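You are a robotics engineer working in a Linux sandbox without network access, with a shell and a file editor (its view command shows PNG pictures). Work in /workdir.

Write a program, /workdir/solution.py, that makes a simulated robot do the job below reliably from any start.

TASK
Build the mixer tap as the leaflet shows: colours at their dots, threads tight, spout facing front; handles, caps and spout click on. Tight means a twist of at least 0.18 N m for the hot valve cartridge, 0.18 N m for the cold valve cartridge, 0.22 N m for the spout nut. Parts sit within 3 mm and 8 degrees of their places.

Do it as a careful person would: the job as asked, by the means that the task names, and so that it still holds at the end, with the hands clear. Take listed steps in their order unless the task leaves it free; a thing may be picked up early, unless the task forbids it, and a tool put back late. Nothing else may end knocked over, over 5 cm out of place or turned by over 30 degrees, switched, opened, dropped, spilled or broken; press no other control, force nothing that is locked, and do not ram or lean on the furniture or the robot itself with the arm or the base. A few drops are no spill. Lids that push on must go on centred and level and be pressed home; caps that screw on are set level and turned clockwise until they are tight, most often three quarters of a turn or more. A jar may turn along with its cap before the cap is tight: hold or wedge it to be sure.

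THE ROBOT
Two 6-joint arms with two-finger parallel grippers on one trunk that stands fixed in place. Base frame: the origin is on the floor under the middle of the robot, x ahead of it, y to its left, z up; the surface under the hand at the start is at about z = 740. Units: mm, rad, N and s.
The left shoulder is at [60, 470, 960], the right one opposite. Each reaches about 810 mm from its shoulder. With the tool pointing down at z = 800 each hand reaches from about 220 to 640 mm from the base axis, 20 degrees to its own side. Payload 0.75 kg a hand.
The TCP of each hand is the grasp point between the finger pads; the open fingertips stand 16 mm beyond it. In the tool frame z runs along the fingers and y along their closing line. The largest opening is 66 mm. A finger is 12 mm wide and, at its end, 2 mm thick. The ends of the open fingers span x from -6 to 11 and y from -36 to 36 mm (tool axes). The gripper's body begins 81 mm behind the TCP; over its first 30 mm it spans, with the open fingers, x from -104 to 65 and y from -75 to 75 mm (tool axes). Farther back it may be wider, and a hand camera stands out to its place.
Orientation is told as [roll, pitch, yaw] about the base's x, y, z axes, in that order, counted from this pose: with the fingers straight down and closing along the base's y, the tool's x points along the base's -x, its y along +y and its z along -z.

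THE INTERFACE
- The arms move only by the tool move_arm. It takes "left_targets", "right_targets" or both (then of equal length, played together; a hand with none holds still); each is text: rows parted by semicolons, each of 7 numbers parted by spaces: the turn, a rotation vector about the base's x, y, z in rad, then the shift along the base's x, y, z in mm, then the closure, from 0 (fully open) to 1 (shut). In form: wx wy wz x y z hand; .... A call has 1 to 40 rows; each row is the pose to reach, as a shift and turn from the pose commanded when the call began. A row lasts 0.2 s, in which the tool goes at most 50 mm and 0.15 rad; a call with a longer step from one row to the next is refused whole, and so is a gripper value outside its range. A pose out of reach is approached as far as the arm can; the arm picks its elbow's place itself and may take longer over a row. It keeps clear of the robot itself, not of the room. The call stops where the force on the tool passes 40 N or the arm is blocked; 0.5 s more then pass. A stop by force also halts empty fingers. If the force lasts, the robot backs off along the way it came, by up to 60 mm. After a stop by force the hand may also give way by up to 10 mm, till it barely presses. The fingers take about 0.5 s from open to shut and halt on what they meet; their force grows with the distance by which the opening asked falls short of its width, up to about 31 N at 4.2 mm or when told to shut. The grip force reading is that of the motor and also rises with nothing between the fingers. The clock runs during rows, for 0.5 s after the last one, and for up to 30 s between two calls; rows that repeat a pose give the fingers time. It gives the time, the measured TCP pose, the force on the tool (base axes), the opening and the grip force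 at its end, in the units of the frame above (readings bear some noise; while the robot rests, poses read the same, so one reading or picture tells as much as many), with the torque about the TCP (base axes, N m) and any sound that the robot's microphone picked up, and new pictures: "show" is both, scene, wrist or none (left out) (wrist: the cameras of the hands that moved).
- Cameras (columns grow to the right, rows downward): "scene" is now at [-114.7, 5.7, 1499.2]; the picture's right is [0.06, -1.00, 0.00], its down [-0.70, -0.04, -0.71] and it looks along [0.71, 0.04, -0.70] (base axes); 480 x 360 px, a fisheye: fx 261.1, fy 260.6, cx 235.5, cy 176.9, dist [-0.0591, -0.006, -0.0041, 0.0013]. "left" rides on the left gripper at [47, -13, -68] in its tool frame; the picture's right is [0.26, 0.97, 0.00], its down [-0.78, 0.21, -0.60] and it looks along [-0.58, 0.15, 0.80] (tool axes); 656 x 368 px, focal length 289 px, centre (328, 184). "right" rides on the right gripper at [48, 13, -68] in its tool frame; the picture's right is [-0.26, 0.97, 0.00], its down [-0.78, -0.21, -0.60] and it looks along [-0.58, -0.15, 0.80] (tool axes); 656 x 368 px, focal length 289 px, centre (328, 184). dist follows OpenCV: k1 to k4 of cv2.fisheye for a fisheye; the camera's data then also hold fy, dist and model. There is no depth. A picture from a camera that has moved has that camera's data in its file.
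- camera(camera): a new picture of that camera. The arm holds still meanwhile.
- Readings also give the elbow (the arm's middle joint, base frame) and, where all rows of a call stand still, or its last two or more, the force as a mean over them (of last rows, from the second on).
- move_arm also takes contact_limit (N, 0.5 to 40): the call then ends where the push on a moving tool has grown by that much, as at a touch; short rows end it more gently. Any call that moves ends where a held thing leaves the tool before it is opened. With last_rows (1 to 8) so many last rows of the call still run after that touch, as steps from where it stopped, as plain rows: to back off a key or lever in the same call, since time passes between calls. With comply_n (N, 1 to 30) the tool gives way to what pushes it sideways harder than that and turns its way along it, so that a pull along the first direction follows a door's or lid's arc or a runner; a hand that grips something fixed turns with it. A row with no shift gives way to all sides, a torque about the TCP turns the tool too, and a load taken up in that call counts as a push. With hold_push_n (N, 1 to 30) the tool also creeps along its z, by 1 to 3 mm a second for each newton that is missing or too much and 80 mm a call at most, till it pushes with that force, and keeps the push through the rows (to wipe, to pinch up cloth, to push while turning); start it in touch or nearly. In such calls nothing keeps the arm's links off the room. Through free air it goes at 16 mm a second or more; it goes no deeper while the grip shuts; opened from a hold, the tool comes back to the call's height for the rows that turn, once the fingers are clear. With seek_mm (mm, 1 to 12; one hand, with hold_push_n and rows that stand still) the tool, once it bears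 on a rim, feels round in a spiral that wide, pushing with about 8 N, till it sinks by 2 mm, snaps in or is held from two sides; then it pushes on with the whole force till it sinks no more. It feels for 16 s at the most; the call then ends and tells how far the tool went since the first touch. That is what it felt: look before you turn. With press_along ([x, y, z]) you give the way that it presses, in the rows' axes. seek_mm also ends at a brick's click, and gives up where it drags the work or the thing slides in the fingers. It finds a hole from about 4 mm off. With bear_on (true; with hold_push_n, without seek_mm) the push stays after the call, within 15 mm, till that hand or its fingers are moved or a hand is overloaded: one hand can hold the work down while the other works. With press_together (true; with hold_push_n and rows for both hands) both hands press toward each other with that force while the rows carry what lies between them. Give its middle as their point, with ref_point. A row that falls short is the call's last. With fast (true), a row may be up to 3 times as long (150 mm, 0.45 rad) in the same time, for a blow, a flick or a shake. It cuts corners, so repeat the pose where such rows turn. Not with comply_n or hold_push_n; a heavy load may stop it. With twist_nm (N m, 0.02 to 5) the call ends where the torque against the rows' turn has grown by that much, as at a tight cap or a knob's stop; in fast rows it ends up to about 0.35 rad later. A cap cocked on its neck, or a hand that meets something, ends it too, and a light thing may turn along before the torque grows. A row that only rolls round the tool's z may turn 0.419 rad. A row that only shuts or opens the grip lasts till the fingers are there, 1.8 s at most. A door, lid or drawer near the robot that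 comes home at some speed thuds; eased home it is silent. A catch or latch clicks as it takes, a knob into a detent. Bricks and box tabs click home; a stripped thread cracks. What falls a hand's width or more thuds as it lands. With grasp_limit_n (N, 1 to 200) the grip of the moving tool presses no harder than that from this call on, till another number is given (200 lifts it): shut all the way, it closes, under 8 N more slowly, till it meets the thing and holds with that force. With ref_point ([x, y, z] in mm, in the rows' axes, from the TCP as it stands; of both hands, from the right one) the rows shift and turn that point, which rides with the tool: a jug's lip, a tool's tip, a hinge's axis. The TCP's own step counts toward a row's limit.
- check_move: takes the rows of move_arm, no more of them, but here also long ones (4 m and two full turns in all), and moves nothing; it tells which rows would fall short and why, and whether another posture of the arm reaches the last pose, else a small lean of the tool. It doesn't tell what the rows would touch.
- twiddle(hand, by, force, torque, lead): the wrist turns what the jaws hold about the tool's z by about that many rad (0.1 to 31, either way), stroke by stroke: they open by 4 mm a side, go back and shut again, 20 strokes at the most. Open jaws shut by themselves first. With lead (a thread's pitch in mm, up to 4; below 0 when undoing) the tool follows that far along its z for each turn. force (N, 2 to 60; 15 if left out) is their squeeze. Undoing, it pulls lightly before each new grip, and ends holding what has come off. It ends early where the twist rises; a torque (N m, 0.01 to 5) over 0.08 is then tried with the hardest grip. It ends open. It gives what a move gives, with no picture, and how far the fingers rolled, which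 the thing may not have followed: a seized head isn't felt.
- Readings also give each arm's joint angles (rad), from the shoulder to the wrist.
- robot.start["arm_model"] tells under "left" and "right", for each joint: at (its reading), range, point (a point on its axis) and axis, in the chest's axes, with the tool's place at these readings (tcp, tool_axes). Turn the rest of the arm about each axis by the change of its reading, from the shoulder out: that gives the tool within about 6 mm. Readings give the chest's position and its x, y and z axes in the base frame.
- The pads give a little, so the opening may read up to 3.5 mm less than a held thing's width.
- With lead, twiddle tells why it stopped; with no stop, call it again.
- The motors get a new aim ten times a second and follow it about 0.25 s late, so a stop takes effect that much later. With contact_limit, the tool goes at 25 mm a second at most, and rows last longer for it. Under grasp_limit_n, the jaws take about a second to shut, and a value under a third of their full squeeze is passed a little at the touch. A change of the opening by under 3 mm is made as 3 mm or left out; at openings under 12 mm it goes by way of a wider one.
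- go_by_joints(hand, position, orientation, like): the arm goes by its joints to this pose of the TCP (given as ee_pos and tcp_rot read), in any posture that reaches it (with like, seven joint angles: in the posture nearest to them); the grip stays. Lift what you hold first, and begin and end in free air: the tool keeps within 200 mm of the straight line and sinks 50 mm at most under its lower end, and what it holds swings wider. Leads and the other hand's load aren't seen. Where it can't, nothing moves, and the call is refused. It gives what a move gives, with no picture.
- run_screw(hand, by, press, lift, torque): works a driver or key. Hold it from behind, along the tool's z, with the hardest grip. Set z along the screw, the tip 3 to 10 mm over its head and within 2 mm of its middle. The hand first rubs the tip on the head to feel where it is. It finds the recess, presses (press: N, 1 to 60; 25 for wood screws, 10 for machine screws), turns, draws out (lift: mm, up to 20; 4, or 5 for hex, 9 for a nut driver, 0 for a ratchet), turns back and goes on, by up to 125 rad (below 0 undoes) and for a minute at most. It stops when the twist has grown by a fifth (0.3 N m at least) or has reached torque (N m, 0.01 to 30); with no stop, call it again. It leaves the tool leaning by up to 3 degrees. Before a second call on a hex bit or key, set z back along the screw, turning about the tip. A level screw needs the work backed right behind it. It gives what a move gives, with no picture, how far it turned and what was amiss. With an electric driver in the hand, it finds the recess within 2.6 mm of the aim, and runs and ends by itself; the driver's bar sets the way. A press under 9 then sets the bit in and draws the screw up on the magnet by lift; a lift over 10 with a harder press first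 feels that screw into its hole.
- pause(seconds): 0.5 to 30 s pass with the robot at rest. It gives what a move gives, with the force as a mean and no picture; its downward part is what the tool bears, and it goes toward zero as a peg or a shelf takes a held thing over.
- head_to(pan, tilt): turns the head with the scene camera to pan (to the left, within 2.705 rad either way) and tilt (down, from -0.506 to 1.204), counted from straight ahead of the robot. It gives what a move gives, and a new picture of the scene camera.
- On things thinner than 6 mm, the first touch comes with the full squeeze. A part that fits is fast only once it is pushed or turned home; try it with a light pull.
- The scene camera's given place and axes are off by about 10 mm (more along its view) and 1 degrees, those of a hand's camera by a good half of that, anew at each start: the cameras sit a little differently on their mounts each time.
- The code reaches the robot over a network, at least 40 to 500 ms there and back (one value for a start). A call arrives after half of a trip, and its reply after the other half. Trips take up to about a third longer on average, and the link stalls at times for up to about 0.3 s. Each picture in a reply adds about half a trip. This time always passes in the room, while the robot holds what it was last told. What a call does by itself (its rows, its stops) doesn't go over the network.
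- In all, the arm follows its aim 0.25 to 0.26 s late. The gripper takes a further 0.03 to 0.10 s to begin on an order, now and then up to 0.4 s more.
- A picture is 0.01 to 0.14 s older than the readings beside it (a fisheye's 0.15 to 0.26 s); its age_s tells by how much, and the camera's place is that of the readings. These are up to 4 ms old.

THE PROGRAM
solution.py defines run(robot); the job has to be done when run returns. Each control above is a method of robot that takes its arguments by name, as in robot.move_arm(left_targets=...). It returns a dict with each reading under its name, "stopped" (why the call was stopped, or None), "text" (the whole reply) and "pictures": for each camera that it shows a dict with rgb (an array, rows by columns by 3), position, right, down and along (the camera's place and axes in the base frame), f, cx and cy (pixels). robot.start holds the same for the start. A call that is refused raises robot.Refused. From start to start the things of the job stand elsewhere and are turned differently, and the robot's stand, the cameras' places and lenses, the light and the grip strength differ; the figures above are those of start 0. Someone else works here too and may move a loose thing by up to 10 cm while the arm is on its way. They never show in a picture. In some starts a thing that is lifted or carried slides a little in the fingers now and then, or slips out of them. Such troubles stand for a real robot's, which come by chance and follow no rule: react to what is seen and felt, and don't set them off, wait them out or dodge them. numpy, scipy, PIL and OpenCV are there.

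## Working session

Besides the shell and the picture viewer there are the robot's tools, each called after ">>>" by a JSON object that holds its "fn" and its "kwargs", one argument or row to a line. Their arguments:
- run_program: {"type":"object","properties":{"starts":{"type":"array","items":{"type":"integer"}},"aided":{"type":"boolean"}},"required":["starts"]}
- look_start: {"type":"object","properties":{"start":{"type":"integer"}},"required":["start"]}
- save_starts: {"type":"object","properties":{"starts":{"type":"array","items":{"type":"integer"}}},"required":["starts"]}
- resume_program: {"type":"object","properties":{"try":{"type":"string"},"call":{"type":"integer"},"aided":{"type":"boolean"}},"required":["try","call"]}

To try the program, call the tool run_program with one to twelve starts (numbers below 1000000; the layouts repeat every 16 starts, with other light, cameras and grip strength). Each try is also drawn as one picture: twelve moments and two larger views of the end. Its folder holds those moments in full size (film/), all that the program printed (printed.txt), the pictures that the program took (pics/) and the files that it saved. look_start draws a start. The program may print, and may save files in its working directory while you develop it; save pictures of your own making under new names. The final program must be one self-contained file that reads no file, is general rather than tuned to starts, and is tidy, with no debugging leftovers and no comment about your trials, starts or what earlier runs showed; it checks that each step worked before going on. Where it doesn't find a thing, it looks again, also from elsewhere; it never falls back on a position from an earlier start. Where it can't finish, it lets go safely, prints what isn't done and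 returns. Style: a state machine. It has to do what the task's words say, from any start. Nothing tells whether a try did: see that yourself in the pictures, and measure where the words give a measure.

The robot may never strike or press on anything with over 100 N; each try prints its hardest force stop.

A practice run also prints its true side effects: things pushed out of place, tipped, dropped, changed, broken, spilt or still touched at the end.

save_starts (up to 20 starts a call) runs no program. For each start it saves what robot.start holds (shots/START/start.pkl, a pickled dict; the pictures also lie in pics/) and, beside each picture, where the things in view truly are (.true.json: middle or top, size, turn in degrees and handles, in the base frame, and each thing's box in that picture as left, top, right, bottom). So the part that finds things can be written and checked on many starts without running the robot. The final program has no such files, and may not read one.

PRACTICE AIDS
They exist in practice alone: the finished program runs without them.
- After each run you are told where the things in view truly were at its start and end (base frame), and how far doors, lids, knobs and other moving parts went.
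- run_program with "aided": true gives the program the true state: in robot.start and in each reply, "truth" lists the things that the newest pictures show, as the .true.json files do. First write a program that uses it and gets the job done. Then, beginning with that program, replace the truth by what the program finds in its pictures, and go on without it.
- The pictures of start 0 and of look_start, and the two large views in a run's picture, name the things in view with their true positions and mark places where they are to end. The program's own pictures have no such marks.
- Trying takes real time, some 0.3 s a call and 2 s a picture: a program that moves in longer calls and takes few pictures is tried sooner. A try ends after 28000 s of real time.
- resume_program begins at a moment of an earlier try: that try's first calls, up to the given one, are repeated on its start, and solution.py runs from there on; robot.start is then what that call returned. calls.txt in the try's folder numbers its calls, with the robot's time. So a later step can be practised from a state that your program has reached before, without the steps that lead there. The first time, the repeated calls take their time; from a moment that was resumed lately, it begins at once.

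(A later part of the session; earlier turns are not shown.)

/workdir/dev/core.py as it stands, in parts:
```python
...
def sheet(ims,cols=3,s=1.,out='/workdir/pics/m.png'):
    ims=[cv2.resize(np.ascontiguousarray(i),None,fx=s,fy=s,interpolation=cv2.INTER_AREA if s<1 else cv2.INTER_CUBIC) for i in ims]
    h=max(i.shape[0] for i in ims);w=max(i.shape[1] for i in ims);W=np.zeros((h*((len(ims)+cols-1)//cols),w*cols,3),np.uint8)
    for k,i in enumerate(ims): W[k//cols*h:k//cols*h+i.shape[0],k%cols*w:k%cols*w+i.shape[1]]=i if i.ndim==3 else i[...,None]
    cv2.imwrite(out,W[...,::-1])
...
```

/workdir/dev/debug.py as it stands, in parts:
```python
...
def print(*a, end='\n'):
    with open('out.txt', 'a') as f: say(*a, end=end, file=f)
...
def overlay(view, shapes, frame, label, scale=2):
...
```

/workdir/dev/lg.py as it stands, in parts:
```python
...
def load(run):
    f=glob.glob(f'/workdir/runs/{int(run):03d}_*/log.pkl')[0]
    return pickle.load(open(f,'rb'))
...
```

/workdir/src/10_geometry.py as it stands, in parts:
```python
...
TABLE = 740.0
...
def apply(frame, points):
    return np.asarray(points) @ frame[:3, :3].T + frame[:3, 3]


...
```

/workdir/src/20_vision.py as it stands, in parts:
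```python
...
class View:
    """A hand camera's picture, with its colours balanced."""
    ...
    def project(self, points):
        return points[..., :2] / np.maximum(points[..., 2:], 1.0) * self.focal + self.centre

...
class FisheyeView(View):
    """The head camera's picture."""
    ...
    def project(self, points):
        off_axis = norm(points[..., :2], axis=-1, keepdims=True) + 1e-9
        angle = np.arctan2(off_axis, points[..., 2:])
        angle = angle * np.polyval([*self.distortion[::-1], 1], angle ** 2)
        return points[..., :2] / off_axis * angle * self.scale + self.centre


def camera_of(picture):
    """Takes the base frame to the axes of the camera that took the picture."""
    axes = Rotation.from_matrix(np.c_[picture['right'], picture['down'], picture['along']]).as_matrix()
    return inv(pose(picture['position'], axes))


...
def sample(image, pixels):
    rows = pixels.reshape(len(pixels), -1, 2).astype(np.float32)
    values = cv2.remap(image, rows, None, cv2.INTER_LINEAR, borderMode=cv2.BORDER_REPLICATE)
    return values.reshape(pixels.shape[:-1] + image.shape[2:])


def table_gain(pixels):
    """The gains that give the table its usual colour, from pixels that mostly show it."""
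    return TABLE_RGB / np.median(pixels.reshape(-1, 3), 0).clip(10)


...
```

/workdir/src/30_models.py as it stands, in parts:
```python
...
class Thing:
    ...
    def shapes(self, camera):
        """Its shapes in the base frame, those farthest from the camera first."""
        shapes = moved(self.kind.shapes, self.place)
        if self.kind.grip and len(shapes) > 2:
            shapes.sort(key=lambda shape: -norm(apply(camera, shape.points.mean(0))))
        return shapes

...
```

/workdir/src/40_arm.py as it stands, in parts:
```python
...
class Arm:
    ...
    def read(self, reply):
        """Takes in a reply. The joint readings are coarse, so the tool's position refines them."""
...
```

```bash
cd /workdir; cat src/50_bench.py src/60_planner.py src/70_job.py
```

```text
# ---------------------------------------------------------------- what is on the table

INVENTORY = {name: 2 if name in ('seal', 'shroud') else 1 for name, kind in KINDS.items() if kind.hue}
LEAFLET_LEAN = 22 * DEG


def lying(middle, direction, kind):
    """The pose of a part on its side, with its top pointing in that direction."""
    axes = rz(direction) @ ry(np.pi / 2)
    return pose(middle + kind.solids[0].radius * UP - axes @ UP * kind.grip.height, axes)


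def resting_poses(name, spot):
    """The ways in which a thing may rest at a spot of the table."""
    if 'cartridge' in name:
        return [lying(spot, direction, KINDS[name]) for direction in np.arange(0, 360, 24) * DEG]
    return [pose(spot, rz(yaw * DEG)) for yaw in ((0, 22, 45, 67) if 'handle' in name else (0,))]


def leeway(thing, shift):
    """How far a thing on the table may be from where it is believed to be."""
    if thing.place[2, 2] < .9:
        tip = np.r_[np.cross(UP, thing.place[:3, 2]) * 4 * DEG, 0, 0, 0]
        return spread([.01, .01, 10], [shift, shift, .5]) + np.outer(tip, tip)
    yaw = {ROUND: .01, 4: 12, 1: 3}[thing.kind.symmetry]
    return spread([.01, .01, yaw], [shift, shift, .2])


class Bench:
    """The table and what is known to be on it."""

    def __init__(self, picture):
        """Finds the table, the tap's body and the leaflet in a picture of the head camera."""
        grid = np.dstack([*np.mgrid[150:930:2, -700:700:2], np.full((390, 700), TABLE + 8)])
        camera = camera_of(picture)
        pixels = FisheyeView(picture).project(apply(camera, grid))
        view = FisheyeView(picture, table_gain(sample(picture['rgb'], pixels[60:250, 150:550])))
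        masks = hues(sample(view.rgb, pixels))
        green = blobs(morph(masks['green'], cv2.MORPH_OPEN, 9), 10000)
        if not green:
            raise Setback('the table was not seen')
        self.edge = cv2.convexHull(np.float32(grid[green[0]][:, :2]))
        table = np.zeros(grid.shape[:2], np.uint8)
        cv2.fillConvexPoly(table, cv2.convexHull(cv2.findNonZero(np.uint8(green[0]))), 1)
        self.things, self.body = [], None
        for blob in blobs(morph(morph(table > masks['green'], cv2.MORPH_CLOSE, 3), cv2.MORPH_OPEN, 35), 4000):
            points = np.float32(grid[blob][:, :2])
            if masks['pale'][blob].mean() > .4:
                self.add_leaflet(points)
            elif masks['dark'][blob].mean() > .3:
                self.add_body(points, view, camera)
        if not self.body:
            raise Setback("the tap's body was not seen")

    def add_leaflet(self, points):
        y = np.unique(points[:, 1])
        x = np.array([points[points[:, 1] == column, 0].min() for column in y])
        foot = x < np.percentile(x, 30) + 25
        for slack in 20, 10, 10:
            slope, offset = np.polyfit(y[foot], x[foot], 1)
            foot = np.abs(x - slope * y - offset) < slack
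        middle = (y[foot].min() + y[foot].max()) / 2
        axes = rz(-np.arctan(slope)) @ ry(LEAFLET_LEAN)
        self.things.append(Thing('leaflet', pose([slope * middle + offset, middle, TABLE], axes)))

    def add_body(self, points, view, camera):
        middle, size, angle = cv2.minAreaRect(points)
        yaw = wrap(angle * DEG + (np.pi / 2 if size[0] > size[1] else 0), np.pi)
        body = Thing('body', pose([*middle, TABLE], rz(yaw)))
        match = fit(view, body.shapes(camera), camera, body.middle, spread([.001, .001, 3], [12, 12, .001]))
        if match.share > .5 and norm(np.sort(size) - [120, 275]) < 60:
            body.place = displacement(match.twist * [0, 0, 1, 1, 1, 0], body.middle) @ body.place
            self.body = body
            self.things.append(body)

    def inside(self, point):
        """How far a point lies within the table's edge."""
        return cv2.pointPolygonTest(self.edge, (float(point[0]), float(point[1])), True)

    def named(self, name):
        return [thing for thing in self.things if thing.name == name]

    def missing(self):
        return [name for name, count in INVENTORY.items() if len(self.named(name)) < count]

    def cover(self, view, camera, but=None, margin=3):
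        """The pixels that known things take up."""
        shells = [shape for thing in self.things if thing is not but for shape in thing.shells()]
        return view.cover(shells, camera, margin)

    def bare(self, view, camera):
        """The pixels in which nothing known hides the table."""
        table = view.cover([prism('dark', self.edge[:, 0], TABLE)], camera)
        return morph(table, cv2.MORPH_ERODE, 15) & ~view.hidden & ~self.cover(view, camera, margin=5)

    def discover(self, view, camera):
        """Adds the missing things that a hand camera's picture shows on the table."""
        free, eye = self.bare(view, camera), inv(camera)
        if free.sum() < 3000:
            return
        masks = hues(view.rgb * table_gain(view.rgb[free]))
        for hue in 'red', 'blue', 'wood', 'pale', 'dark':
            for blob in blobs(morph(masks[hue] & free, cv2.MORPH_CLOSE, 5), 40)[:8]:
                names = [name for name in self.missing() if KINDS[name].hue == hue]
                if names and free[blob].mean() > .5:
                    found = self.identify(view, camera, blob & free, names, eye)
                    self.things += found
                    free &= ~view.cover([shape for thing in found for shape in thing.shells()], camera, 5)

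    def identify(self, view, camera, blob, names, eye):
        """The thing whose outline best fits a patch of colour, if any does."""
        rows, columns = np.nonzero(blob)
        ray = eye[:3, :3] @ view.ray(np.array([columns.min() + columns.max(), rows.min() + rows.max()]) / 2)
        best, found = .55, []
        for name in names:
            height = 13 if 'cartridge' in name else .7 * max(solid.high for solid in KINDS[name].solids)
            distance = (TABLE + height - eye[2, 3]) / ray[2]
            if not 0 < distance < 520:
                continue
            for place in resting_poses(name, eye[:3, 3] + distance * ray - height * UP):
                thing = Thing(name, place)
                match = locate(view, thing.shapes(camera), camera, thing.middle, leeway(thing, 6),
                               0 if 'cartridge' in name else 14)
                thing.place = displacement(match.twist, thing.middle) @ place
                area = view.cover(thing.shells(), camera, 2)
                whole = not (area & view.hidden).any() and not area[[0, -1]].any() and not area[:, [0, -1]].any()
                apart = all(other.distance(thing.middle[None]) > 8 for other in self.things)
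                score = match.share * area[blob].mean() ** .5 * whole * apart
                if score > best:
                    best, found, thing.score = score, [thing], score
        if found and found[0].name == 'stand':
            found.append(Thing('spout', raised(found[0].place, SPOUT_IN_STAND)))
        return found
# ---------------------------------------------------------------- choosing arms, grips and ways

HEADINGS = np.arange(0, 360, 10) * DEG
Choice = namedtuple('Choice', 'cost tool')
NOTHING = Choice(np.inf, None)


class Planner:
    """Weighs the poses of an arm by its reach and by how clear it stays of a set of things."""

    def __init__(self, things):
        self.things = things

    def clearance(self, arm, q, opening, load=np.zeros((0, 3))):
        """The least gap between the things and the gripper, the forearm and what is held."""
        finger = FINGER + [0, opening / 2, 0]
        points = apply(arm.tool_at(q), np.vstack([HOUSING, forearm(q, arm.sign), finger, finger * [1, -1, 1], load]))
        least = min(25, points[:len(HOUSING), 2].min() - TABLE)
        for thing in self.things:
            near = points[((points - thing.middle) ** 2).sum(1) < (thing.kind.extent + least) ** 2]
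            if len(near):
                least = min(least, thing.distance(near).min())
        return least

    @staticmethod
    def strain(arm, tool):
        """The cost of a pose for the arm itself: a stretched elbow and a straight wrist steer badly."""
        if norm(tool[:3, 3] - HAND * tool[:3, 2] - shoulder(arm.sign)) > 650:
            return np.inf
        q = arm.joints_for(tool)
        bend = q[2] - ELBOW_OFFSET
        if bend < .3 or (q < JOINT_LOW + .06).any() or (q > JOINT_HIGH - .06).any():
            return np.inf
        return 8 * max(0, .9 - bend) ** 2 + 15 * max(0, .6 - q[4]) ** 2 + .1 * q[3] ** 2 + .03 * q[5] ** 2

    def cost(self, arm, tool, opening):
        strain = self.strain(arm, tool)
        gap = self.clearance(arm, arm.joints_for(tool), opening) if strain < np.inf else 0
        return strain + 8 * max(0, 1 - gap / 12) ** 2 if gap > 1.5 else np.inf

    def best(self, arm, tools, opening, extras=None):
        """The cheapest of some tool poses."""
        extras = np.zeros(len(tools)) if extras is None else extras
        floors, choice = [self.strain(arm, tool) + extra for tool, extra in zip(tools, extras)], NOTHING
        for index in np.argsort(floors):
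            if floors[index] >= choice.cost:
                break
            cost = self.cost(arm, tools[index], opening) + extras[index]
            if cost < choice.cost:
                choice = Choice(cost, tools[index])
        return choice

    def vantage(self, arm, target, distance, swing=0.0):
        """A pose from which the camera sees the target from about above, swung that far from straight ahead."""
        options = [(arm.radial(target) + swing + turn * DEG, lean * DEG, 2 * (turn / 40) ** 2 + (lean / 20) ** 2)
                   for turn in range(-40, 41, 20) for lean in range(-10, 51, 10)]
        tools = [arm.viewpoint(target, heading, lean, distance) for heading, lean, _ in options]
        return self.best(arm, tools, OPENING + 10, [extra for _, _, extra in options])

    def way(self, arm, goal, load=np.zeros((0, 3))):
        """Joint angles along a way to a pose: up, across at the least height that keeps clear, and down."""
        start, ways = arm.tool, []
        low = max(start[2, 3], goal[2, 3])
        for height in low + np.array([0, 25, 50, 80, 120, 170, 230]):
            up = arm.line(raised(start, height - start[2, 3]))
            down = arm.line(raised(goal, height - goal[2, 3]), goal)[::-1] + [arm.joints_for(goal)]
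            across = list(np.linspace(up[-1], down[0], 3 + int(np.abs(down[0] - up[-1]).max() / .04)))
            gap = min(self.clearance(arm, q, arm.opening, load) for q in across)
            sag = min(arm.tool_at(q)[2, 3] for q in across) - min(height, TABLE + 45)
            ways.append((min(gap, 20 + sag), up + down))
            if ways[-1][0] >= 18:
                break
        gap, path = max(ways, key=lambda way: way[0])
        if gap < 4:
            raise Setback(f'the {arm.side} arm has no clear way')
        return path
# ---------------------------------------------------------------- the job


class Job:
    def __init__(self, robot):
        self.robot = robot
        self.arms = [Arm(robot, 'left'), Arm(robot, 'right')]
        self.bench = None

    @property
    def planner(self):
        uncharted = [] if self.bench.named('spout') else [Thing('uncharted', pose([500, 0, TABLE]))]
        return Planner(self.bench.things + uncharted)

    def park_pose(self, arm):
        return pose([170, 690 * arm.sign, 1080], attitude(1.1 * arm.sign, 0))

    def travel(self, arm, goal):
        arm.follow(self.planner.way(arm, goal))

    def park(self, arm):
        self.travel(arm, self.park_pose(arm))

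    def visit(self, arm, target, distance, swing=0.0):
        """Takes a picture of a place from about that distance."""
        for farther in 1, 1.15, 1.3, 1.5:
            choice = self.planner.vantage(arm, target, distance * farther, swing)
            if choice.tool is not None:
                self.travel(arm, choice.tool)
                return arm.look()
        return None

    def see_body(self, arm, view, **search):
        body, hidden = self.bench.body, view.hidden
        view.hidden = hidden | self.bench.cover(view, arm.camera, but=body)
        seen = arm.sight(view, body.shapes(arm.camera), body.middle, **search)
        view.hidden = hidden
        return seen is not None

    def calibrate(self, arm):
        body, fingers = self.bench.body, False
        for swing in np.array([0, 35, -35, 15, -15]) * DEG:
            view = self.visit(arm, body.middle, 330, swing)
            arm.gain = arm.gain * table_gain(view.rgb[self.bench.bare(view, arm.camera)])
            fingers = fingers or arm.find_own_fingers(arm.look())
            if fingers and self.see_body(arm, arm.look(), reach=70, turns=np.arange(-9, 10, 3) * DEG):
                return
        raise Setback(f'the {arm.side} camera did not find its fingers and the body')

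    def survey(self):
        for arm in self.arms:
            arm.anchor(arm.joints_for(self.park_pose(arm)))
        self.bench = Bench(self.robot.head_to(pan=0, tilt=.9)['pictures']['scene'])
        for arm in self.arms:
            self.calibrate(arm)
            for x, y in (480, 120), (620, 60), (620, 250), (600, 430), (420, 420), (290, 330), (400, 240), (300, 60):
                view = self.visit(arm, np.array([x, y * arm.sign, TABLE]), 300)
                if view:
                    self.see_body(arm, view)
                    self.bench.discover(view, arm.camera)
            self.park(arm)
```

```bash
cd /workdir; cat dev/debug.py dev/core.py dev/e6.py dev/sh.py; cat dev/xlib.py; ls runs | tail -12; ls runs/029_start0
```

```text
# ---- dev layer
import pickle, os, time, sys, base64, zlib
np.set_printoptions(precision=2, suppress=True, linewidth=200)
LOG = []; KEEP = True
say = print; OUT = []
def print(*a, end='\n'):
    with open('out.txt', 'a') as f: say(*a, end=end, file=f)
SHOTS = []
class Spy:
    def __init__(s, robot, n=0):
        s.__dict__.update(r=robot, start=robot.start, n=n, truth={}, Refused=robot.Refused)
    def __getattr__(s, name):
        if name.startswith('__'): raise AttributeError(name)
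        def call(**kw):
            d = getattr(s.r, name)(**kw); s.n += 1
            LOG.append(dict(n=s.n, name=name, kw=kw, d={**d, 'text': d['text'][:300] if name != 'camera' else '', 'pictures': {c: {**p, 'rgb': cv2.imencode('.png', p['rgb'])[1] if KEEP else None} for c, p in (d.get('pictures') or {}).items()}}))
            for l in d['text'].split('\n'):
                if l and not l.startswith(('left_', 'right_', 'chest', 'head pan', 'truth', 'clock', 'picture')): print(f'  [{s.n}] ~~', l[:300])
            if d.get('truth'): s.truth = d['truth']
            return d
        return call
    def __reduce__(s): return (int, (s.n,))
def overlay(view, shapes, frame, label, scale=2):
    im = cv2.resize((255 * (view.rgb.clip(0, 255) / 255) ** .8).astype(np.uint8), None, fx=scale, fy=scale, interpolation=cv2.INTER_CUBIC)
    e = outline(view, shapes, frame, view.hidden) if shapes else None
    if e is not None:
        off, g = find_edges(view, e, 2)
        for p, o, gg in zip(e.pixels, off, g):
            cv2.circle(im, tuple(np.round(((p + .5) * scale - .5) * 8).astype(int).tolist()), 8, (0, 255, 0) if abs(o) < 1.2 and gg > 3 else (255, 0, 255), -1, cv2.LINE_AA, 3)
    im = np.ascontiguousarray(im[::-1, ::-1]); cv2.putText(im, label, (4, 20), 0, .7, (255, 255, 0), 2)
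    return im
SPY = [None]
def snap(view, shapes, frame, label):
    n = SPY[0].n if SPY[0] else 0; k = sum(s == n for s in SHOTS); SHOTS.append(n)
    cv2.imwrite(f'o{n:04d}_{k}.jpg', overlay(view, shapes, frame, f'{n} {label}')[..., ::-1], [1, 88])
_locate = locate
QUIET = [0]
def locate(view, shapes, frame, pivot, covariance, *a, **k):
    m = _locate(view, shapes, frame, pivot, covariance, *a, **k)
    if QUIET[0]: return m
    txt = f'{m.share:.2f} {m.count:.0f} r{np.round(m.twist[:3] / DEG, 1)} t{np.round(m.twist[3:], 1)}'
    if VERBOSE: print(f'  [{SPY[0].n}] fit', txt)
    snap(view, shapes, frame @ displacement(m.twist, pivot), txt)
    return m
_discover = Bench.discover
def discover(self, view, camera, *a, **k):
    QUIET[0] = 1; before = list(self.things); t = time.process_time()
    try: _discover(self, view, camera, *a, **k)
    finally: QUIET[0] = 0
    new = [t for t in self.things if t not in before]
    DISC.append((SPY[0].n, view.rgb.clip(0, 255).astype(np.uint8), view.focal, camera, np.packbits(view.hidden)))
    print(f'  [{SPY[0].n}] found', [(t.name, t.middle.round().tolist(), round(float(getattr(t, 'score', 0)), 2)) for t in new], round(time.process_time() - t, 1))
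DISC = []
if 'core' not in __name__: Bench.discover = discover
VERBOSE = True
def dump():
    pickle.dump(LOG, open('log.pkl', 'wb'))
def save_state(state):
    pickle.dump(state, open(f'state{SPY[0].n:04d}.pkl', 'wb'))
def truth(name):
    return [(t['centre'], t['yaw'], t['tilt']) for t in SPY[0].truth if name in t['name']]
def register():
    import types
    m = types.ModuleType(__name__); m.__dict__.update(globals()); sys.modules[__name__] = m
def load_state(run, n):
    import glob
    return pickle.load(open(glob.glob(f'/workdir/runs/{run:03d}_*/state{n:04d}.pkl')[0], 'rb'))
def run(robot):
    register(); r = SPY[0] = Spy(robot); t = time.time()
    try: main(r)
    finally: dump(); say('real', round(time.time() - t), 'cpu', round(time.process_time()), 'calls', r.n)
import glob,pickle,sys,os,json
exec(''.join(open(f).read() for f in sorted(glob.glob('/workdir/src/[0-9]*.py'))))
exec(open('/workdir/dev/debug.py').read()); locate=_locate; print=say
from scipy.spatial import cKDTree
def sheet(ims,cols=3,s=1.,out='/workdir/pics/m.png'):
    ims=[cv2.resize(np.ascontiguousarray(i),None,fx=s,fy=s,interpolation=cv2.INTER_AREA if s<1 else cv2.INTER_CUBIC) for i in ims]
    h=max(i.shape[0] for i in ims);w=max(i.shape[1] for i in ims);W=np.zeros((h*((len(ims)+cols-1)//cols),w*cols,3),np.uint8)
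    for k,i in enumerate(ims): W[k//cols*h:k//cols*h+i.shape[0],k%cols*w:k%cols*w+i.shape[1]]=i if i.ndim==3 else i[...,None]
    cv2.imwrite(out,W[...,::-1])
def crop(view,shapes,cam,centre,half,scale=3,label=''):
    im=overlay(view,shapes,cam,'',scale); p=view.project(apply(cam,centre)); x,y=((np.array([view.width,view.height])-p)*scale).astype(int); H=half*scale
    im=np.pad(im,((H,H),(H,H),(0,0))); x=np.clip(x,0,im.shape[1]-2*H); y=np.clip(y,0,im.shape[0]-2*H); im=np.ascontiguousarray(im[y:y+2*H,x:x+2*H]); cv2.putText(im,label,(3,14),0,.5,(255,255,0),1); return im
def bundle(par,free,views,cams,scene,reaches,cam_sd=(.15,.7),sd={},pivot=None):
    """views: list of View; cams: list of frames; scene(par,i)->shapes"""
    par=dict(par);p0=dict(par);n=len(free);tw=np.zeros((len(views),6));piv=np.array(pivot,float)
    for reach in reaches:
        N=n+6*len(views);Hs=np.zeros((N,N));g=np.zeros(N);stats=[]
        for i,v in enumerate(views):
            cam=cams[i]@displacement(tw[i],piv);S=scene(par,i);e=outline(v,S,cam,v.hidden)
            if e is None: continue
            off,sh=find_edges(v,e,reach);P=np.vstack([s.points for s in S]);idx=cKDTree(P).query(e.points)[1]
            seen=apply(cam,e.points);pull=(np.c_[e.normals,-(e.normals*seen[:,:2]).sum(1)/seen[:,2]]*v.focal/seen[:,2:])@cam[:3,:3]
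            J=np.zeros((len(off),N))
            for k,f in enumerate(free): J[:,k]=((np.vstack([s.points for s in scene({**par,f:par[f]+.01},i)])-P)[idx]*pull).sum(1)/.01
            J[:,n+6*i:n+6*i+6]=np.c_[np.cross(e.points-piv,pull),pull]
            w=e.weights*np.clip((sh-2)/5,0,1)/(1+(off/(.4*reach))**2)**2/.64;Hs+=J.T*w@J;g+=J.T@(w*off);stats.append(np.average((abs(off)<1.2)&(sh>3),weights=e.weights))
        pr=np.r_[[1/sd.get(f,3)**2 for f in free],np.tile(np.r_[[1/(cam_sd[0]*DEG)**2]*3,[1/cam_sd[1]**2]*3],len(views))]
        x=np.r_[[(par[f]-p0[f])*(f in sd) for f in free],tw.ravel()];st=np.linalg.solve(Hs+np.diag(pr),g-pr*x)
        for k,f in enumerate(free): par[f]+=st[k]
        tw+=st[n:].reshape(-1,6)
    C=np.sqrt(np.diag(inv(Hs+np.diag(pr))));print(' '.join(f'{f}={par[f]:.2f}({C[k]:.2f})' for k,f in enumerate(free)));print('share',np.array(stats));
    return par,[c@displacement(t,piv) for c,t in zip(cams,tw)]
def mkview(rgb,eye=None,width=66):
    v=View(dict(rgb=rgb,f=FOCAL[0],cx=328,cy=184),np.ones(3))
    if eye is not None: v.hidden=v.cover(finger_shapes(width,60),eye,4)
    return v
FOCAL=[289.]
def main(r):
    job = Job(r)
    try: job.survey()
    finally:
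        pickle.dump(DISC, open('disc.pkl', 'wb')); save_state(job)
        for a in job.arms: print(a.errors[:6] / DEG, a.errors[6:9], inv(a.eye)[:3, 3])
        say('missing', job.bench.missing())
import sys,glob,cv2,numpy as np,argparse
a=argparse.ArgumentParser();a.add_argument('run');a.add_argument('ns',nargs='*');a.add_argument('-c',type=int,default=3);a.add_argument('-s',type=float,default=.5);a.add_argument('--crop');a.add_argument('--raw',action='store_true');a.add_argument('-g',type=float,default=1);a.add_argument('--last',type=int)
a=a.parse_args();d=glob.glob('/workdir/runs/'+(f'{int(a.run):03d}_*' if a.run.isdigit() else a.run))[0]
def want(n): return not a.ns or any((int(s.split('-')[0])<=n<=int(s.split('-')[-1])) if '_' not in s else False for s in a.ns)
ims=[]
if a.raw:
    import pickle
    for e in pickle.load(open(d+'/log.pkl','rb')):
        if want(e['n']):
            for c,p in (e['d'].get('pictures') or {}).items():
                if p['rgb'].ndim<3: p['rgb']=cv2.imdecode(p['rgb'],1)
                im=p['rgb'][...,::-1] if c=='scene' else p['rgb'][::-1,::-1,::-1]
                ims.append((f"{e['n']}",cv2.resize(np.ascontiguousarray(im),None,fx=2,fy=2,interpolation=cv2.INTER_CUBIC)))
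else:
    for f in sorted(glob.glob(d+'/o*.jpg')):
        k=f.split('/')[-1][1:-4]
        if want(int(k.split('_')[0])) or k.lstrip('0') in a.ns: ims.append((k if a.crop else '',cv2.imread(f)))
if a.last: ims=ims[-a.last:]
x0,y0,x1,y1=map(int,a.crop.split(',')) if a.crop else (0,0,9999,9999)
out=[]
for k,i in ims:
    i=cv2.resize((255*(i[y0:y1,x0:x1]/255)**a.g).astype(np.uint8),None,fx=a.s,fy=a.s,interpolation=cv2.INTER_AREA if a.s<1 else cv2.INTER_CUBIC);cv2.putText(i,k,(3,14),0,.5,(0,255,255),1);out.append(i)
h=max(i.shape[0] for i in out);w=max(i.shape[1] for i in out);W=np.zeros((h*((len(out)+a.c-1)//a.c),w*a.c,3),np.uint8)
for k,i in enumerate(out): W[k//a.c*h:k//a.c*h+i.shape[0],k%a.c*w:k%a.c*w+i.shape[1]]=i
cv2.imwrite('/workdir/pics/m.png',W);print(len(out),W.shape)
def body_shapes(B): return moved(BASE + SOCKETS['hot'] + SOCKETS['cold'] + SOCKETS['middle'], B)
def calibrate(A, B):
    A.follow([A.joints_for(pose([280, 400 * A.sign, 900], attitude(0, -15 * DEG)))])
    print('fingers', A.find_own_fingers(), inv(A.eye)[:3, 3])
    c = B[:3, 3] + 30 * UP
    for k, (dh, lean, dist) in enumerate([(0, 0, 280), (50, 10, 220), (-40, 10, 220), (0, 25, 180)]):
        if A.sign < 0: lean += 25; dh *= .5; dist += 40
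        A.follow([A.joints_for(A.viewpoint(c, A.radial(c) + dh * DEG, lean * DEG, dist, 130))])
        A.sight(A.look(), body_shapes(B), c, reach=60 if k == 0 else 16, turns=np.arange(-9, 10, 3) * DEG if k == 0 else (0,))
    print(A.errors[:6] / DEG, A.errors[6:9])
def pad_point(lean, d):
    """tool point in the middle of the pad, d above its lowest corner; and that corner's depth"""
    xs, zs = np.meshgrid(np.arange(-16, 17, .25), np.arange(-24, 16.1, .25))
    ok = (xs > -1.5 - .349 * (16 - zs)) & (xs < 8.4 + .2025 * (16 - zs))
    P = np.c_[xs[ok], 0 * xs[ok], zs[ok]]; h = (P @ attitude(0, lean).T)[:, 2]
    return P[np.abs(h - h.min() - d) < .2].mean(0)
def grasp_pose(T, heading, lean, low, mid):
    Rr = attitude(heading, lean)
    return pose(apply(T, [0, 0, mid]) - Rr @ pad_point(lean, mid - low), Rr)
def hop(A, T, z=870):
    a = raised(A.tool, max(0, z - A.tool[2, 3])); b = raised(T, max(0, z - T[2, 3]))
    A.follow(A.line(a) + A.line(T, b))
def see_part(A, kind, T, loose=4, reach=24):
    D = A.sight(A.look(), moved(MODELS[kind], T), T[:3, 3] + 5 * UP, spread([.01, .01, 20 if 'handle' in kind else .01], [loose, loose, .3]), reach)
    if D is None: print('NOT SEEN', kind); return T
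    T = D @ T; print(kind, 'at', T[:3, 3]); return T
def in_hand(A, kind, H, v=None):
    v = v or A.look(); sh = moved(MODELS[kind], H); c = H[:3, 3] + 0
    m = locate(v, sh, A.eye, c, spread([1.5, 5, 1.5], [2, .5, 2]), 8)
    return displacement(m.twist, c) @ H, v
def see_body(A, B, kind=None, H=None):
    v = A.look()
    if kind:
        H, _ = in_hand(A, kind, H, v); v.hidden = v.hidden | v.cover(moved([SOLID[kind]], H), A.eye, 4)
    A.sight(v, body_shapes(B), apply(B, [0, 0, 40]), reach=0)
    return H
SOLID = {'seal': lathe('x', (15, 0), (15, 6.5)), 'ring': lathe('x', (17, 0), (17, 6)), 'nut': lathe('x', (22, 0), (22, 21)), 'shroud': lathe('x', (22, 0), (18, 39))}
for c in 'red', 'blue':
    SOLID[c + ' cartridge'] = lathe('x', (8.5, 0), (13.3, 16), (13.3, 32), (3.5, 62)); SOLID[c + ' cap'] = lathe('x', (9.5, 0), (9.5, 11)); SOLID[c + ' handle'] = lathe('x', (11, 0), (28, 14), (28, 22), (4, 29))
def level(T):
    """T with its z made upright by the least turn"""
    z = T[:3, 2]; ax = np.cross(z, UP); s = norm(ax)
    return pose(T[:3, 3], turn_by(ax / max(s, 1e-9) * np.arctan2(s, z[2])) @ T[:3, :3])
def seat_pose(A, H, target, heading, lean):
    """tool pose that puts the held part upright at target"""
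    T = pose([0, 0, 0], attitude(heading, lean)) @ H
    return pose(target, level(T)[:3, :3]) @ inv(H)
def tilt(T): return np.degrees(np.arccos(np.clip(T[2, 2], -1, 1)))
def report(A, H, target, tag=''):
    P = A.tool @ H; print(f'  [{SPY[0].n}] {tag} off', P[:3, 3] - target, 'tilt', round(tilt(P), 1), 'lag', np.round((A.command - A.q) * 1e3), 'F', A.force, A.torque, 'w', A.width)
def push(A, F, point, **kw):
    J = slopes(A.tool_at, A.q, point); return A.send([A.command + J[3:].T @ F / STIFFNESS], **kw)
def resume(r, run, n):
    S = load_state(run, n); r.n = n
    for A in S['L'], S['R']: A.robot = r; A.read(r.start) if A.side + '_ee_pos' in r.start else None
    return S

def shapes_of(kind, T, cam):
    S = MODELS[kind]
    if 'cartridge' in kind and inv(cam @ T)[2, 3] < 22: S = S[::-1]
    return moved(S, T)
def lying(xy, d):
    """cartridge pose from knurl centre and spindle direction"""
    Rr = rz(d) @ ry(np.pi / 2); return pose(np.r_[xy[:2], 753.] - Rr @ [0, 0, 22], Rr)
def see_cart(A, kind, T, search=False):
    v = A.look()
    if search:
        c = apply(T, [0, 0, 31]); best = None
        for d in np.arange(0, 360, 20) * DEG:
            U = lying(c - 9 * np.array([np.cos(d), np.sin(d), 0]), d); m = fit(v, shapes_of(kind, U, A.camera), A.camera, c, spread([.1, .1, 10], [3, 3, .5]))
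            if best is None or m.share * m.count > best[0]: best = m.share * m.count, displacement(m.twist, c) @ U
        T = best[1]
    D = A.sight(v, shapes_of(kind, T, A.camera), apply(T, [0, 0, 22]), spread([.3, .3, 5], [3, 3, .3]), 16)
    T = D @ T; print(kind, 'knurl at', apply(T, [0, 0, 22]), 'dir', round(bearing(T[:3, 2]) / DEG, 1), 'z', round(T[2, 2], 3)); return T
def in_hand(A, kind, H, v=None):
    v = v or A.look(); sh = shapes_of(kind, H, A.eye); c = apply(H, [0, 0, MID.get(kind.split()[-1], 3)])
    m = locate(v, sh, A.eye, c, spread([1.5, 5, 1.5], [2, .5, 2]), 8)
    return displacement(m.twist, c) @ H, v
MID = dict(cartridge=22, nut=12, shroud=25, handle=18, cap=6)
def come(A, G, point=np.zeros(3), hs=(12, 4, 0)):
    A.glide(raised(G, hs[0]), pace=.4)
    for h in hs[1:]: A.steer(raised(G, h), point); print('    come', h, A.miss(G, point))
    A.settle(G, point); print('    end', A.miss(G, point), 'ang', turn_of(A.tool @ inv(G)) / DEG, SPY[0].n)
def reach_ok(A, T):
    q = A.joints_for(T); return norm(A.tool_at(q)[:3, 3] - T[:3, 3]) < 1 and q[2] > .45 and (q > JOINT_LOW).all() and (q < JOINT_HIGH).all()
def goto(A, T, z=880):
    a = raised(A.tool, max(0, z - A.tool[2, 3])); b = raised(T, max(0, z - T[2, 3])); assert reach_ok(A, T), A.joints_for(T)
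    A.follow(A.line(a) + A.line(T, b))
def side_grasp(C, heading, lean, at=22, low=6):
    Rr = attitude(heading, lean); c = apply(C, [0, 0, at]); return pose(c - Rr @ pad_point(lean, low), Rr)
def see_up(A, kind, T, B=None, loose=(3, 3, .1, 1, 1, 4)):
    v = A.look()
    if B is not None:
        h = v.hidden; v.hidden = h | v.cover(moved([SOLID[kind]], T), A.camera, 5); A.sight(v, body_shapes(B), apply(B, [0, 0, 40]), reach=0); v.hidden = h
    c = T[:3, 3]; m = locate(v, shapes_of(kind, T, A.camera), A.camera, c, spread(loose[:3], loose[3:]), 10)
    T = displacement(m.twist, c) @ T; print('   ', kind, 'at', T[:3, 3] - (0 if B is None else B[:3, 3]), 'tilt', round(tilt(T), 1), round(m.share, 2)); return T
def state(A, tag=''):
    print(f'  [{SPY[0].n}] {tag} tcp', A.tool[:3, 3], 'lag', np.round((A.command - A.q) * 1e3), 'F', A.force, 'T', A.torque, 'w', A.width, A.reply[A.side + '_gripper_force'])
def text(A): print('   TEXT', [l for l in A.reply['text'].split('\n') if not l.startswith(('left_', 'right_', 'chest', 'head', 'truth', 'clock'))])
def turn(A, c, angle, drop, **kw):
    n = int(abs(angle) / .12) + 1; T0 = A.tool; path = [A.joints_for(displacement(np.array([0, 0, angle, 0, 0, -drop]) * k / n, c) @ T0) for k in range(1, n + 1)]
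    return A.send(A.lead(path), **kw)
def take(A, kind, T, h, lean, low, mid, opening, force=200, z=900):
    A.opening = opening
    goto(A, raised(grasp_pose(T, h, lean, low, mid), 45), z); T = see_part(A, kind, T)
    if 'handle' in kind: h += wrap(bearing(T[:3, 0]) + np.pi / 4 - h, np.pi / 2)
    G = grasp_pose(T, h, lean, low, mid); come(A, G, pad_point(lean, mid - low)); H = inv(A.tool) @ T
    A.grip(0, force); print('width', A.width); H[1, 3] = 0
    A.glide(raised(A.tool, 40), pace=.4); H, _ = in_hand(A, kind, H); return H
def over(A, B, kind, H, tg, h, lean, above, z=900):
    goto(A, raised(seat_pose(A, H, tg, h, lean), above + 20), z); H = see_body(A, B, kind, H)
    P = seat_pose(A, H, tg, h, lean); come(A, raised(P, above), H[:3, 3], (8, 3, 0)); report(A, H, tg, 'hover'); return H, P
def sink(A, H, P, tg, zs):
    for z in zs:
        A.steer(raised(P, z), H[:3, 3]); report(A, H, tg, f'z{z}')
        if A.miss(raised(P, z), H[:3, 3])[2] > 2.5: break
def press(A, H, tg, forces):
    q = A.q; point = apply(A.tool, H[:3, 3])
    for F in forces:
        tau = slopes(A.tool_at, q, point)[3:].T @ [0, 0, -F]; sag, play = friction(q)
        A.send([q + sag + play * np.tanh(tau / 500) + tau / STIFFNESS], pace=.1); report(A, H, tg, f'F{F}')
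        if 'snap' in A.reply['text'] or A.reply['stopped']: text(A); break
027_start8
027_start9
028_start0
028_start13
029_start0
029_start1
029_start2
029_start3
029_start5
029_start6
029_start7
029_start8
calls.txt
disc.pkl
film
film.png
log.pkl
o0010_0.jpg
o0012_0.jpg
o0014_0.jpg
o0016_0.jpg
o0018_0.jpg
o0020_0.jpg
o0022_0.jpg
o0024_0.jpg
o0026_0.jpg
o0034_0.jpg
o0036_0.jpg
o0038_0.jpg
o0040_0.jpg
o0042_0.jpg
o0044_0.jpg
o0046_0.jpg
o0048_0.jpg
o0050_0.jpg
out.txt
pics
printed.txt
solution.py
state0051.pkl
```

View /workdir/start0/pics/000_scene.png

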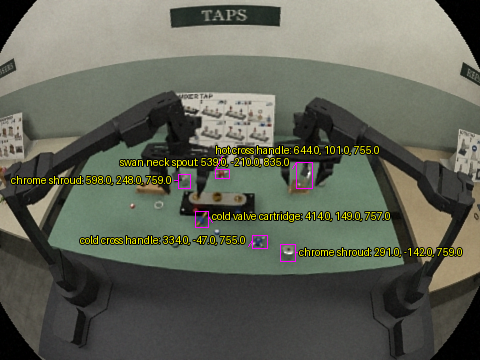

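```bash
cd /workdir; for s in 0 2 3 7 8; do echo == $s; grep -a found runs/029_start$s/out.txt | cut -c1-330; done; python3 - <<'E'
import json,glob
for s in (0,2,3,7,8):
    T={}
    for f in glob.glob(f'/workdir/shots/{s}/pics/*.true.json'):
        d=json.load(open(f))
        for t in (d if isinstance(d,list) else d['things']): T[(t['name'],tuple(t.get('centre',t.get('middle',[0]))))]=t
    print(s,[(k[0][:18],k[1]) for k in T])
E
```

```text
== 0
  [12] found [('red handle', [649.0, 114.0, 760.0], 0.67), ('shroud', [603.0, 259.0, 766.0], 1.0)] 2.9
  [14] found [] 0.1
  [16] found [('red cartridge', [645.0, 396.0, 753.0], 0.85)] 0.5
  [18] found [] 0.4
  [20] found [('red cap', [463.0, 446.0, 745.0], 0.78)] 0.8
  [22] found [('blue cartridge', [417.0, 160.0, 753.0], 0.64), ('gland ring', [479.0, 336.0, 744.0], 1.0)] 0.8
  [24] found [('seal', [342.0, 153.0, 744.0], 1.0)] 1.0
  [26] found [('blue handle', [342.0, -37.0, 760.0], 0.74), ('blue cap', [377.0, 101.0, 745.0], 0.79)] 0.5
  [36] found [] 0.3
  [38] found [] 0.3
  [40] found [('nut', [629.0, -295.0, 753.0], 0.9)] 0.3
  [42] found [] 0.5
  [44] found [] 0.1
  [46] found [('stand', [590.0, -198.0, 760.0], 0.75), ('spout', [590.0, -198.0, 848.0], 0.0)] 0.2
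  [48] found [('shroud', [302.0, -134.0, 766.0], 0.8)] 0.1
  [50] found [] 0.1
== 2
  [9] found [('red cap', [599.0, 67.0, 745.0], 0.82), ('blue cartridge', [509.0, 221.0, 753.0], 0.77), ('blue cap', [608.0, -44.0, 745.0], 0.8), ('shroud', [654.0, 372.0, 766.0], 0.87)] 1.4
  [11] found [('gland ring', [530.0, -169.0, 744.0], 1.0)] 0.2
  [13] found [] 0.2
  [15] found [] 0.3
  [17] found [('red cartridge', [448.0, 448.0, 753.0], 0.84), ('seal', [436.0, 355.0, 744.0], 1.0)] 0.5
  [19] found [] 0.6
  [21] found [('red handle', [342.0, 210.0, 759.0], 0.66)] 0.4
  [23] found [('shroud', [378.0, -243.0, 766.0], 0.89), ('seal', [434.0, -126.0, 744.0], 1.0)] 0.3
  [30] found [] 0.2
  [32] found [('nut', [705.0, -190.0, 753.0], 0.74)] 0.3
  [34] found [] 0.1
  [36] found [('stand', [588.0, -248.0, 760.0], 0.58), ('spout', [588.0, -248.0, 848.0], 0.0)] 0.3
  [38] found [] 0.4
  [40] found [] 0.3
  [42] found [] 0.3
  [44] found [] 0.0
== 3
  [9] found [('red cap', [617.0, 239.0, 745.0], 0.91), ('blue cartridge', [573.0, 36.0, 753.0], 0.87), ('seal', [383.0, 57.0, 744.0], 1.0)] 2.3
  [11] found [('red handle', [613.0, 165.0, 760.0], 0.62), ('blue cap', [515.0, -150.0, 745.0], 0.96)] 0.8
  [13] found [('red cartridge', [587.0, 405.0, 753.0], 0.94)] 0.3
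  [15] found [] 0.2
  [17] found [('stand', [542.0, 369.0, 760.0], 0.56), ('spout', [542.0, 369.0, 848.0], 0.0), ('gland ring', [410.0, 304.0, 744.0], 1.0)] 0.2
  [19] found [] 0.2
  [21] found [('nut', [357.0, 165.0, 753.0], 0.81), ('shroud', [301.0, 21.0, 766.0], 0.61)] 0.2
  [23] found [('shroud', [413.0, -165.0, 766.0], 0.96)] 0.1
  [30] found [] 0.1
  [32] found [] 0.1
  [34] found [] 0.1
  [36] found [] 0.1
  [38] found [] 0.0
  [40] found [] 0.1
  [42] found [] 0.1
  [44] found [] 0.1
== 7
  [9] found [('nut', [587.0, -114.0, 753.0], 0.78), ('gland ring', [568.0, 59.0, 744.0], 1.0), ('seal', [351.0, -97.0, 744.0], 1.0)] 0.5
  [11] found [('shroud', [510.0, -73.0, 766.0], 0.9)] 0.6
  [13] found [] 0.1
  [15] found [] 0.1
  [17] found [] 0.2
  [19] found [('red handle', [272.0, 404.0, 759.0], 0.69), ('blue cartridge', [297.0, 275.0, 753.0], 0.91), ('shroud', [541.0, 206.0, 766.0], 1.0)] 0.9
  [21] found [] 0.6
  [23] found [('red cartridge', [321.0, 114.0, 753.0], 0.87), ('red cap', [251.0, 51.0, 745.0], 0.83), ('blue handle', [423.0, -133.0, 760.0], 0.67), ('blue cap', [395.0, -213.0, 745.0], 0.9)] 0.5
  [33] found [('stand', [533.0, -238.0, 760.0], 0.6), ('spout', [533.0, -238.0, 848.0], 0.0)] 0.1
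  [35] found [] 0.1
  [37] found [] 0.0
  [39] found [] 0.1
  [41] found [] 0.0
  [43] found [] 0.0
  [45] found [] 0.0
  [47] found [] 0.0
== 8
  [9] found [('blue cartridge', [571.0, 109.0, 753.0], 0.97), ('nut', [548.0, 3.0, 753.0], 0.72)] 0.7
  [11] found [] 0.2
  [13] found [('seal', [573.0, 194.0, 744.0], 1.0)] 0.0
  [15] found [] 0.1
  [17] found [('red handle', [377.0, 319.0, 759.0], 0.69)] 0.9
  [19] found [('red cap', [232.0, 357.0, 745.0], 1.0), ('blue cap', [344.0, 230.0, 745.0], 0.77)] 0.6
  [21] found [('red cartridge', [319.0, 73.0, 753.0], 0.92)] 0.3
  [23] found [('stand', [521.0, -213.0, 760.0], 0.7), ('spout', [521.0, -213.0, 848.0], 0.0), ('shroud', [288.0, -37.0, 766.0], 0.86), ('seal', [422.0, -162.0, 744.0], 1.0)] 0.2
  [30] found [] 0.1
  [32] found [] 0.1
  [34] found [] 0.1
  [36] found [] 0.1
  [38] found [] 0.4
  [40] found [('blue handle', [435.0, -326.0, 760.0], 0.6)] 0.3
  [42] found [] 0.1
  [44] found [] 0.1
0 [('valve seal', (314.0, 230.0, 743.0)), ('chrome shroud', (598.0, 248.0, 759.0)), ('valve seal', (335.0, 144.0, 743.0)), ('chrome shroud', (291.0, -142.0, 759.0)), ('nylon gland ring', (474.0, 325.0, 743.0)), ('spout nut', (617.0, -309.0, 750.0)), ('swan neck spout', (539.0, -210.0, 835.0)), ('hot valve cartridg', (645.0, 377.0, 753.0)), ('cold valve cartrid', (414.0, 149.0, 757.0)), ('hot cross handle', (644.0, 101.0, 755.0)), ('cold cross handle', (334.0, -47.0, 755.0)), ('cold index cap', (370.0, 92.0, 746.0))]
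2 [('valve seal', (429.0, 345.0, 743.0)), ('chrome shroud', (647.0, 362.0, 759.0)), ('valve seal', (427.0, -137.0, 743.0)), ('chrome shroud', (370.0, -253.0, 759.0)), ('nylon gland ring', (520.0, -179.0, 743.0)), ('spout nut', (698.0, -201.0, 750.0)), ('swan neck spout', (539.0, -260.0, 835.0)), ('hot valve cartridg', (444.0, 434.0, 753.0)), ('cold valve cartrid', (506.0, 208.0, 753.0)), ('hot cross handle', (333.0, 201.0, 755.0)), ('cold cross handle', (283.0, -227.0, 755.0)), ('hot index cap', (590.0, 57.0, 746.0)), ('cold index cap', (599.0, -54.0, 746.0))]
3 [('valve seal', (289.0, 185.0, 743.0)), ('chrome shroud', (312.0, 5.0, 759.0)), ('valve seal', (393.0, 41.0, 743.0)), ('chrome shroud', (427.0, -182.0, 759.0)), ('nylon gland ring', (419.0, 288.0, 743.0)), ('spout nut', (367.0, 149.0, 750.0)), ('swan neck spout', (539.0, -260.0, 835.0)), ('hot valve cartridg', (595.0, 383.0, 753.0)), ('cold valve cartrid', (577.0, 21.0, 753.0)), ('hot cross handle', (624.0, 150.0, 755.0)), ('cold cross handle', (287.0, -266.0, 755.0)), ('hot index cap', (627.0, 225.0, 746.0)), ('cold index cap', (527.0, -165.0, 746.0))]
7 [('chrome shroud', (549.0, 184.0, 759.0)), ('valve seal', (351.0, -116.0, 743.0)), ('chrome shroud', (511.0, -94.0, 759.0)), ('nylon gland ring', (572.0, 37.0, 743.0)), ('spout nut', (587.0, -137.0, 750.0)), ('swan neck spout', (489.0, -260.0, 835.0)), ('hot valve cartridg', (319.0, 97.0, 753.0)), ('cold valve cartrid', (298.0, 259.0, 753.0)), ('hot cross handle', (282.0, 388.0, 755.0)), ('cold cross handle', (425.0, -155.0, 755.0)), ('cold index cap', (393.0, -232.0, 746.0))]
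8 [('valve seal', (584.0, 195.0, 743.0)), ('chrome shroud', (242.0, 140.0, 759.0)), ('valve seal', (430.0, -160.0, 743.0)), ('chrome shroud', (298.0, -33.0, 759.0)), ('spout nut', (558.0, 5.0, 750.0)), ('swan neck spout', (489.0, -210.0, 835.0)), ('hot valve cartridg', (323.0, 76.0, 753.0)), ('cold valve cartrid', (579.0, 116.0, 753.0)), ('hot cross handle', (391.0, 322.0, 755.0)), ('cold cross handle', (443.0, -322.0, 755.0)), ('cold index cap', (356.0, 234.0, 746.0)), ('leaflet', (729.0, 127.0, 873.0))]
```

```bash
cd /workdir; cat > dev/t30.py <<'E'
exec(open('/workdir/dev/core.py').read())
ims=[]
for s in (0,2,3,8):
    L=pickle.load(open(f'/workdir/runs/029_start{s}/log.pkl','rb'))
    p=[e for e in L if e['name']=='head_to'][0]['d']['pictures']['scene']; p['rgb']=cv2.imdecode(p['rgb'],1)
    grid = np.dstack([*np.mgrid[800:180:-1, 560:-560:-1], np.full((620, 1120), TABLE + 8)])
    camera = camera_of(p); px=FisheyeView(p).project(apply(camera,grid))
    im=sample(p['rgb'],px); im=(im*table_gain(im)).clip(0,255).astype(np.uint8); ims.append(im)
sheet(ims,2,.75)
E
python3 dev/t30.py
```

```text
(no output)
```

View /workdir/pics/m.png

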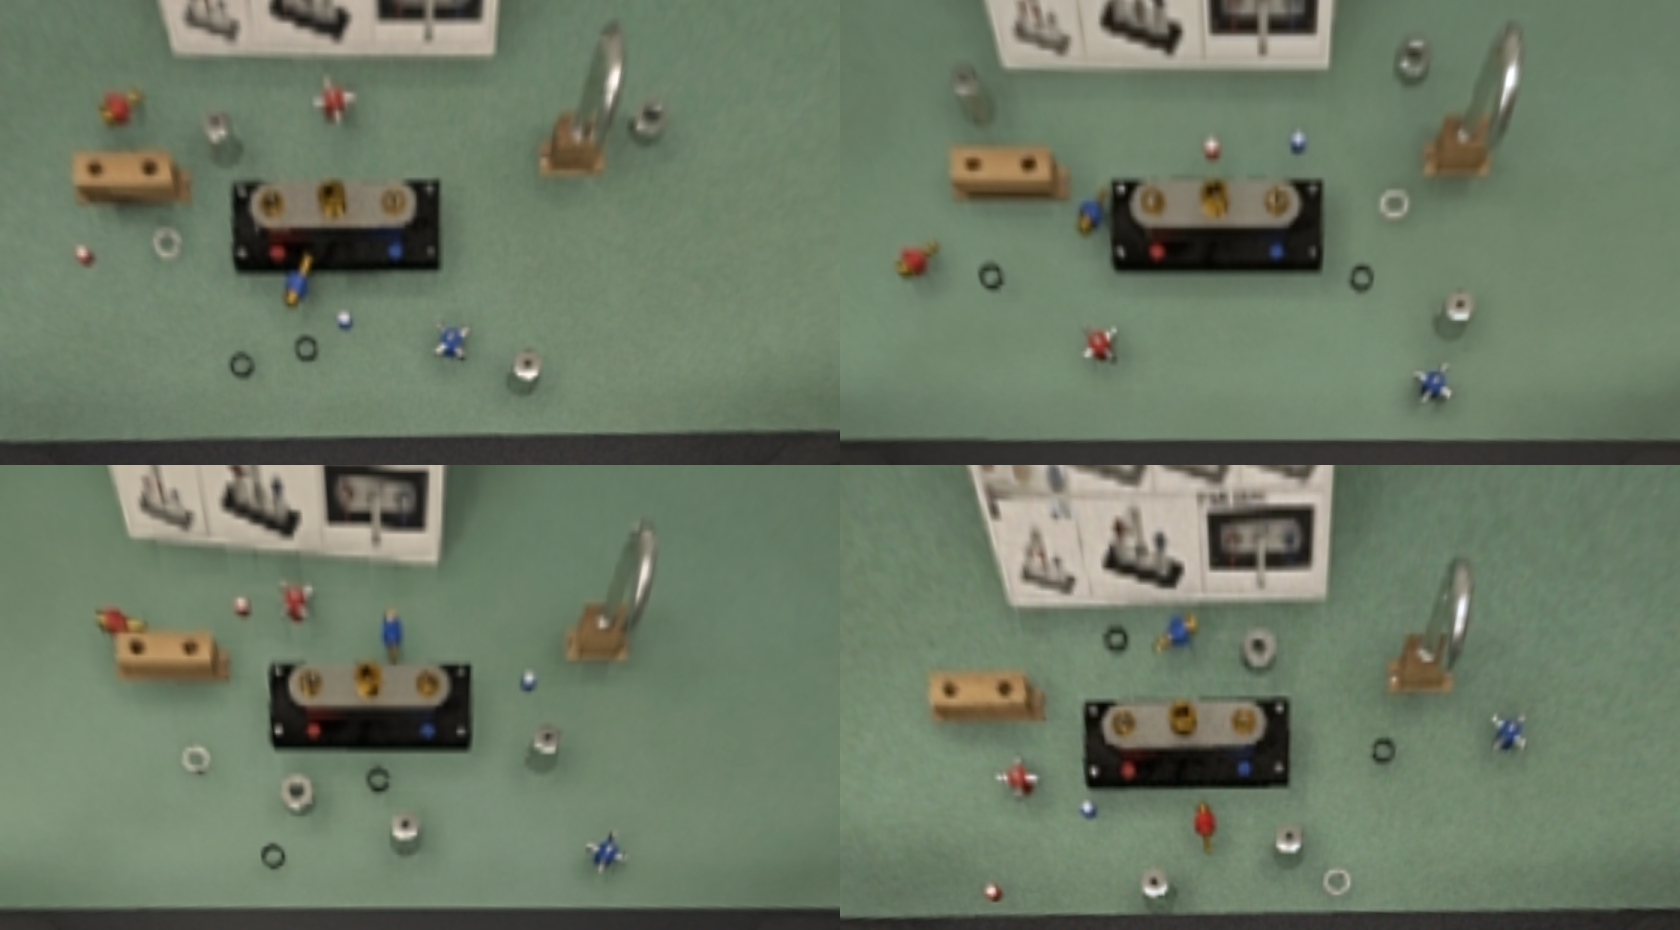

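```bash
cd /workdir; cat > dev/t31.py <<'E'
exec(open('/workdir/dev/core.py').read())
import __main__
class U(pickle.Unpickler):
    def find_class(s,m,n):
        return globals()[n] if n in globals() and not m.startswith(('numpy','builtins')) else super().find_class(m,n)
s=int(sys.argv[1]); d=f'/workdir/runs/029_start{s}'
D=pickle.load(open(d+'/disc.pkl','rb')); job=U(open(glob.glob(d+'/state*.pkl')[0],'rb')).load()
ims=[]
for n,rgb,f,cam,hid in D[:9]:
    v=View(dict(rgb=rgb,f=f,cx=328,cy=184)); v.hidden=np.unpackbits(hid).reshape(368,656)>0
    sh=[x for t in job.bench.things if t.name not in('body',) for x in t.shapes(cam)]
    v2=View(dict(rgb=rgb,f=f,cx=328,cy=184)); v2.rgb[v.hidden]*=.5; v2.hidden=v.hidden
    ims.append(overlay(v2,sh,cam,str(n),1))
sheet(ims,3,.85)
E
python3 dev/t31.py 0
```

```text
(no output)
```

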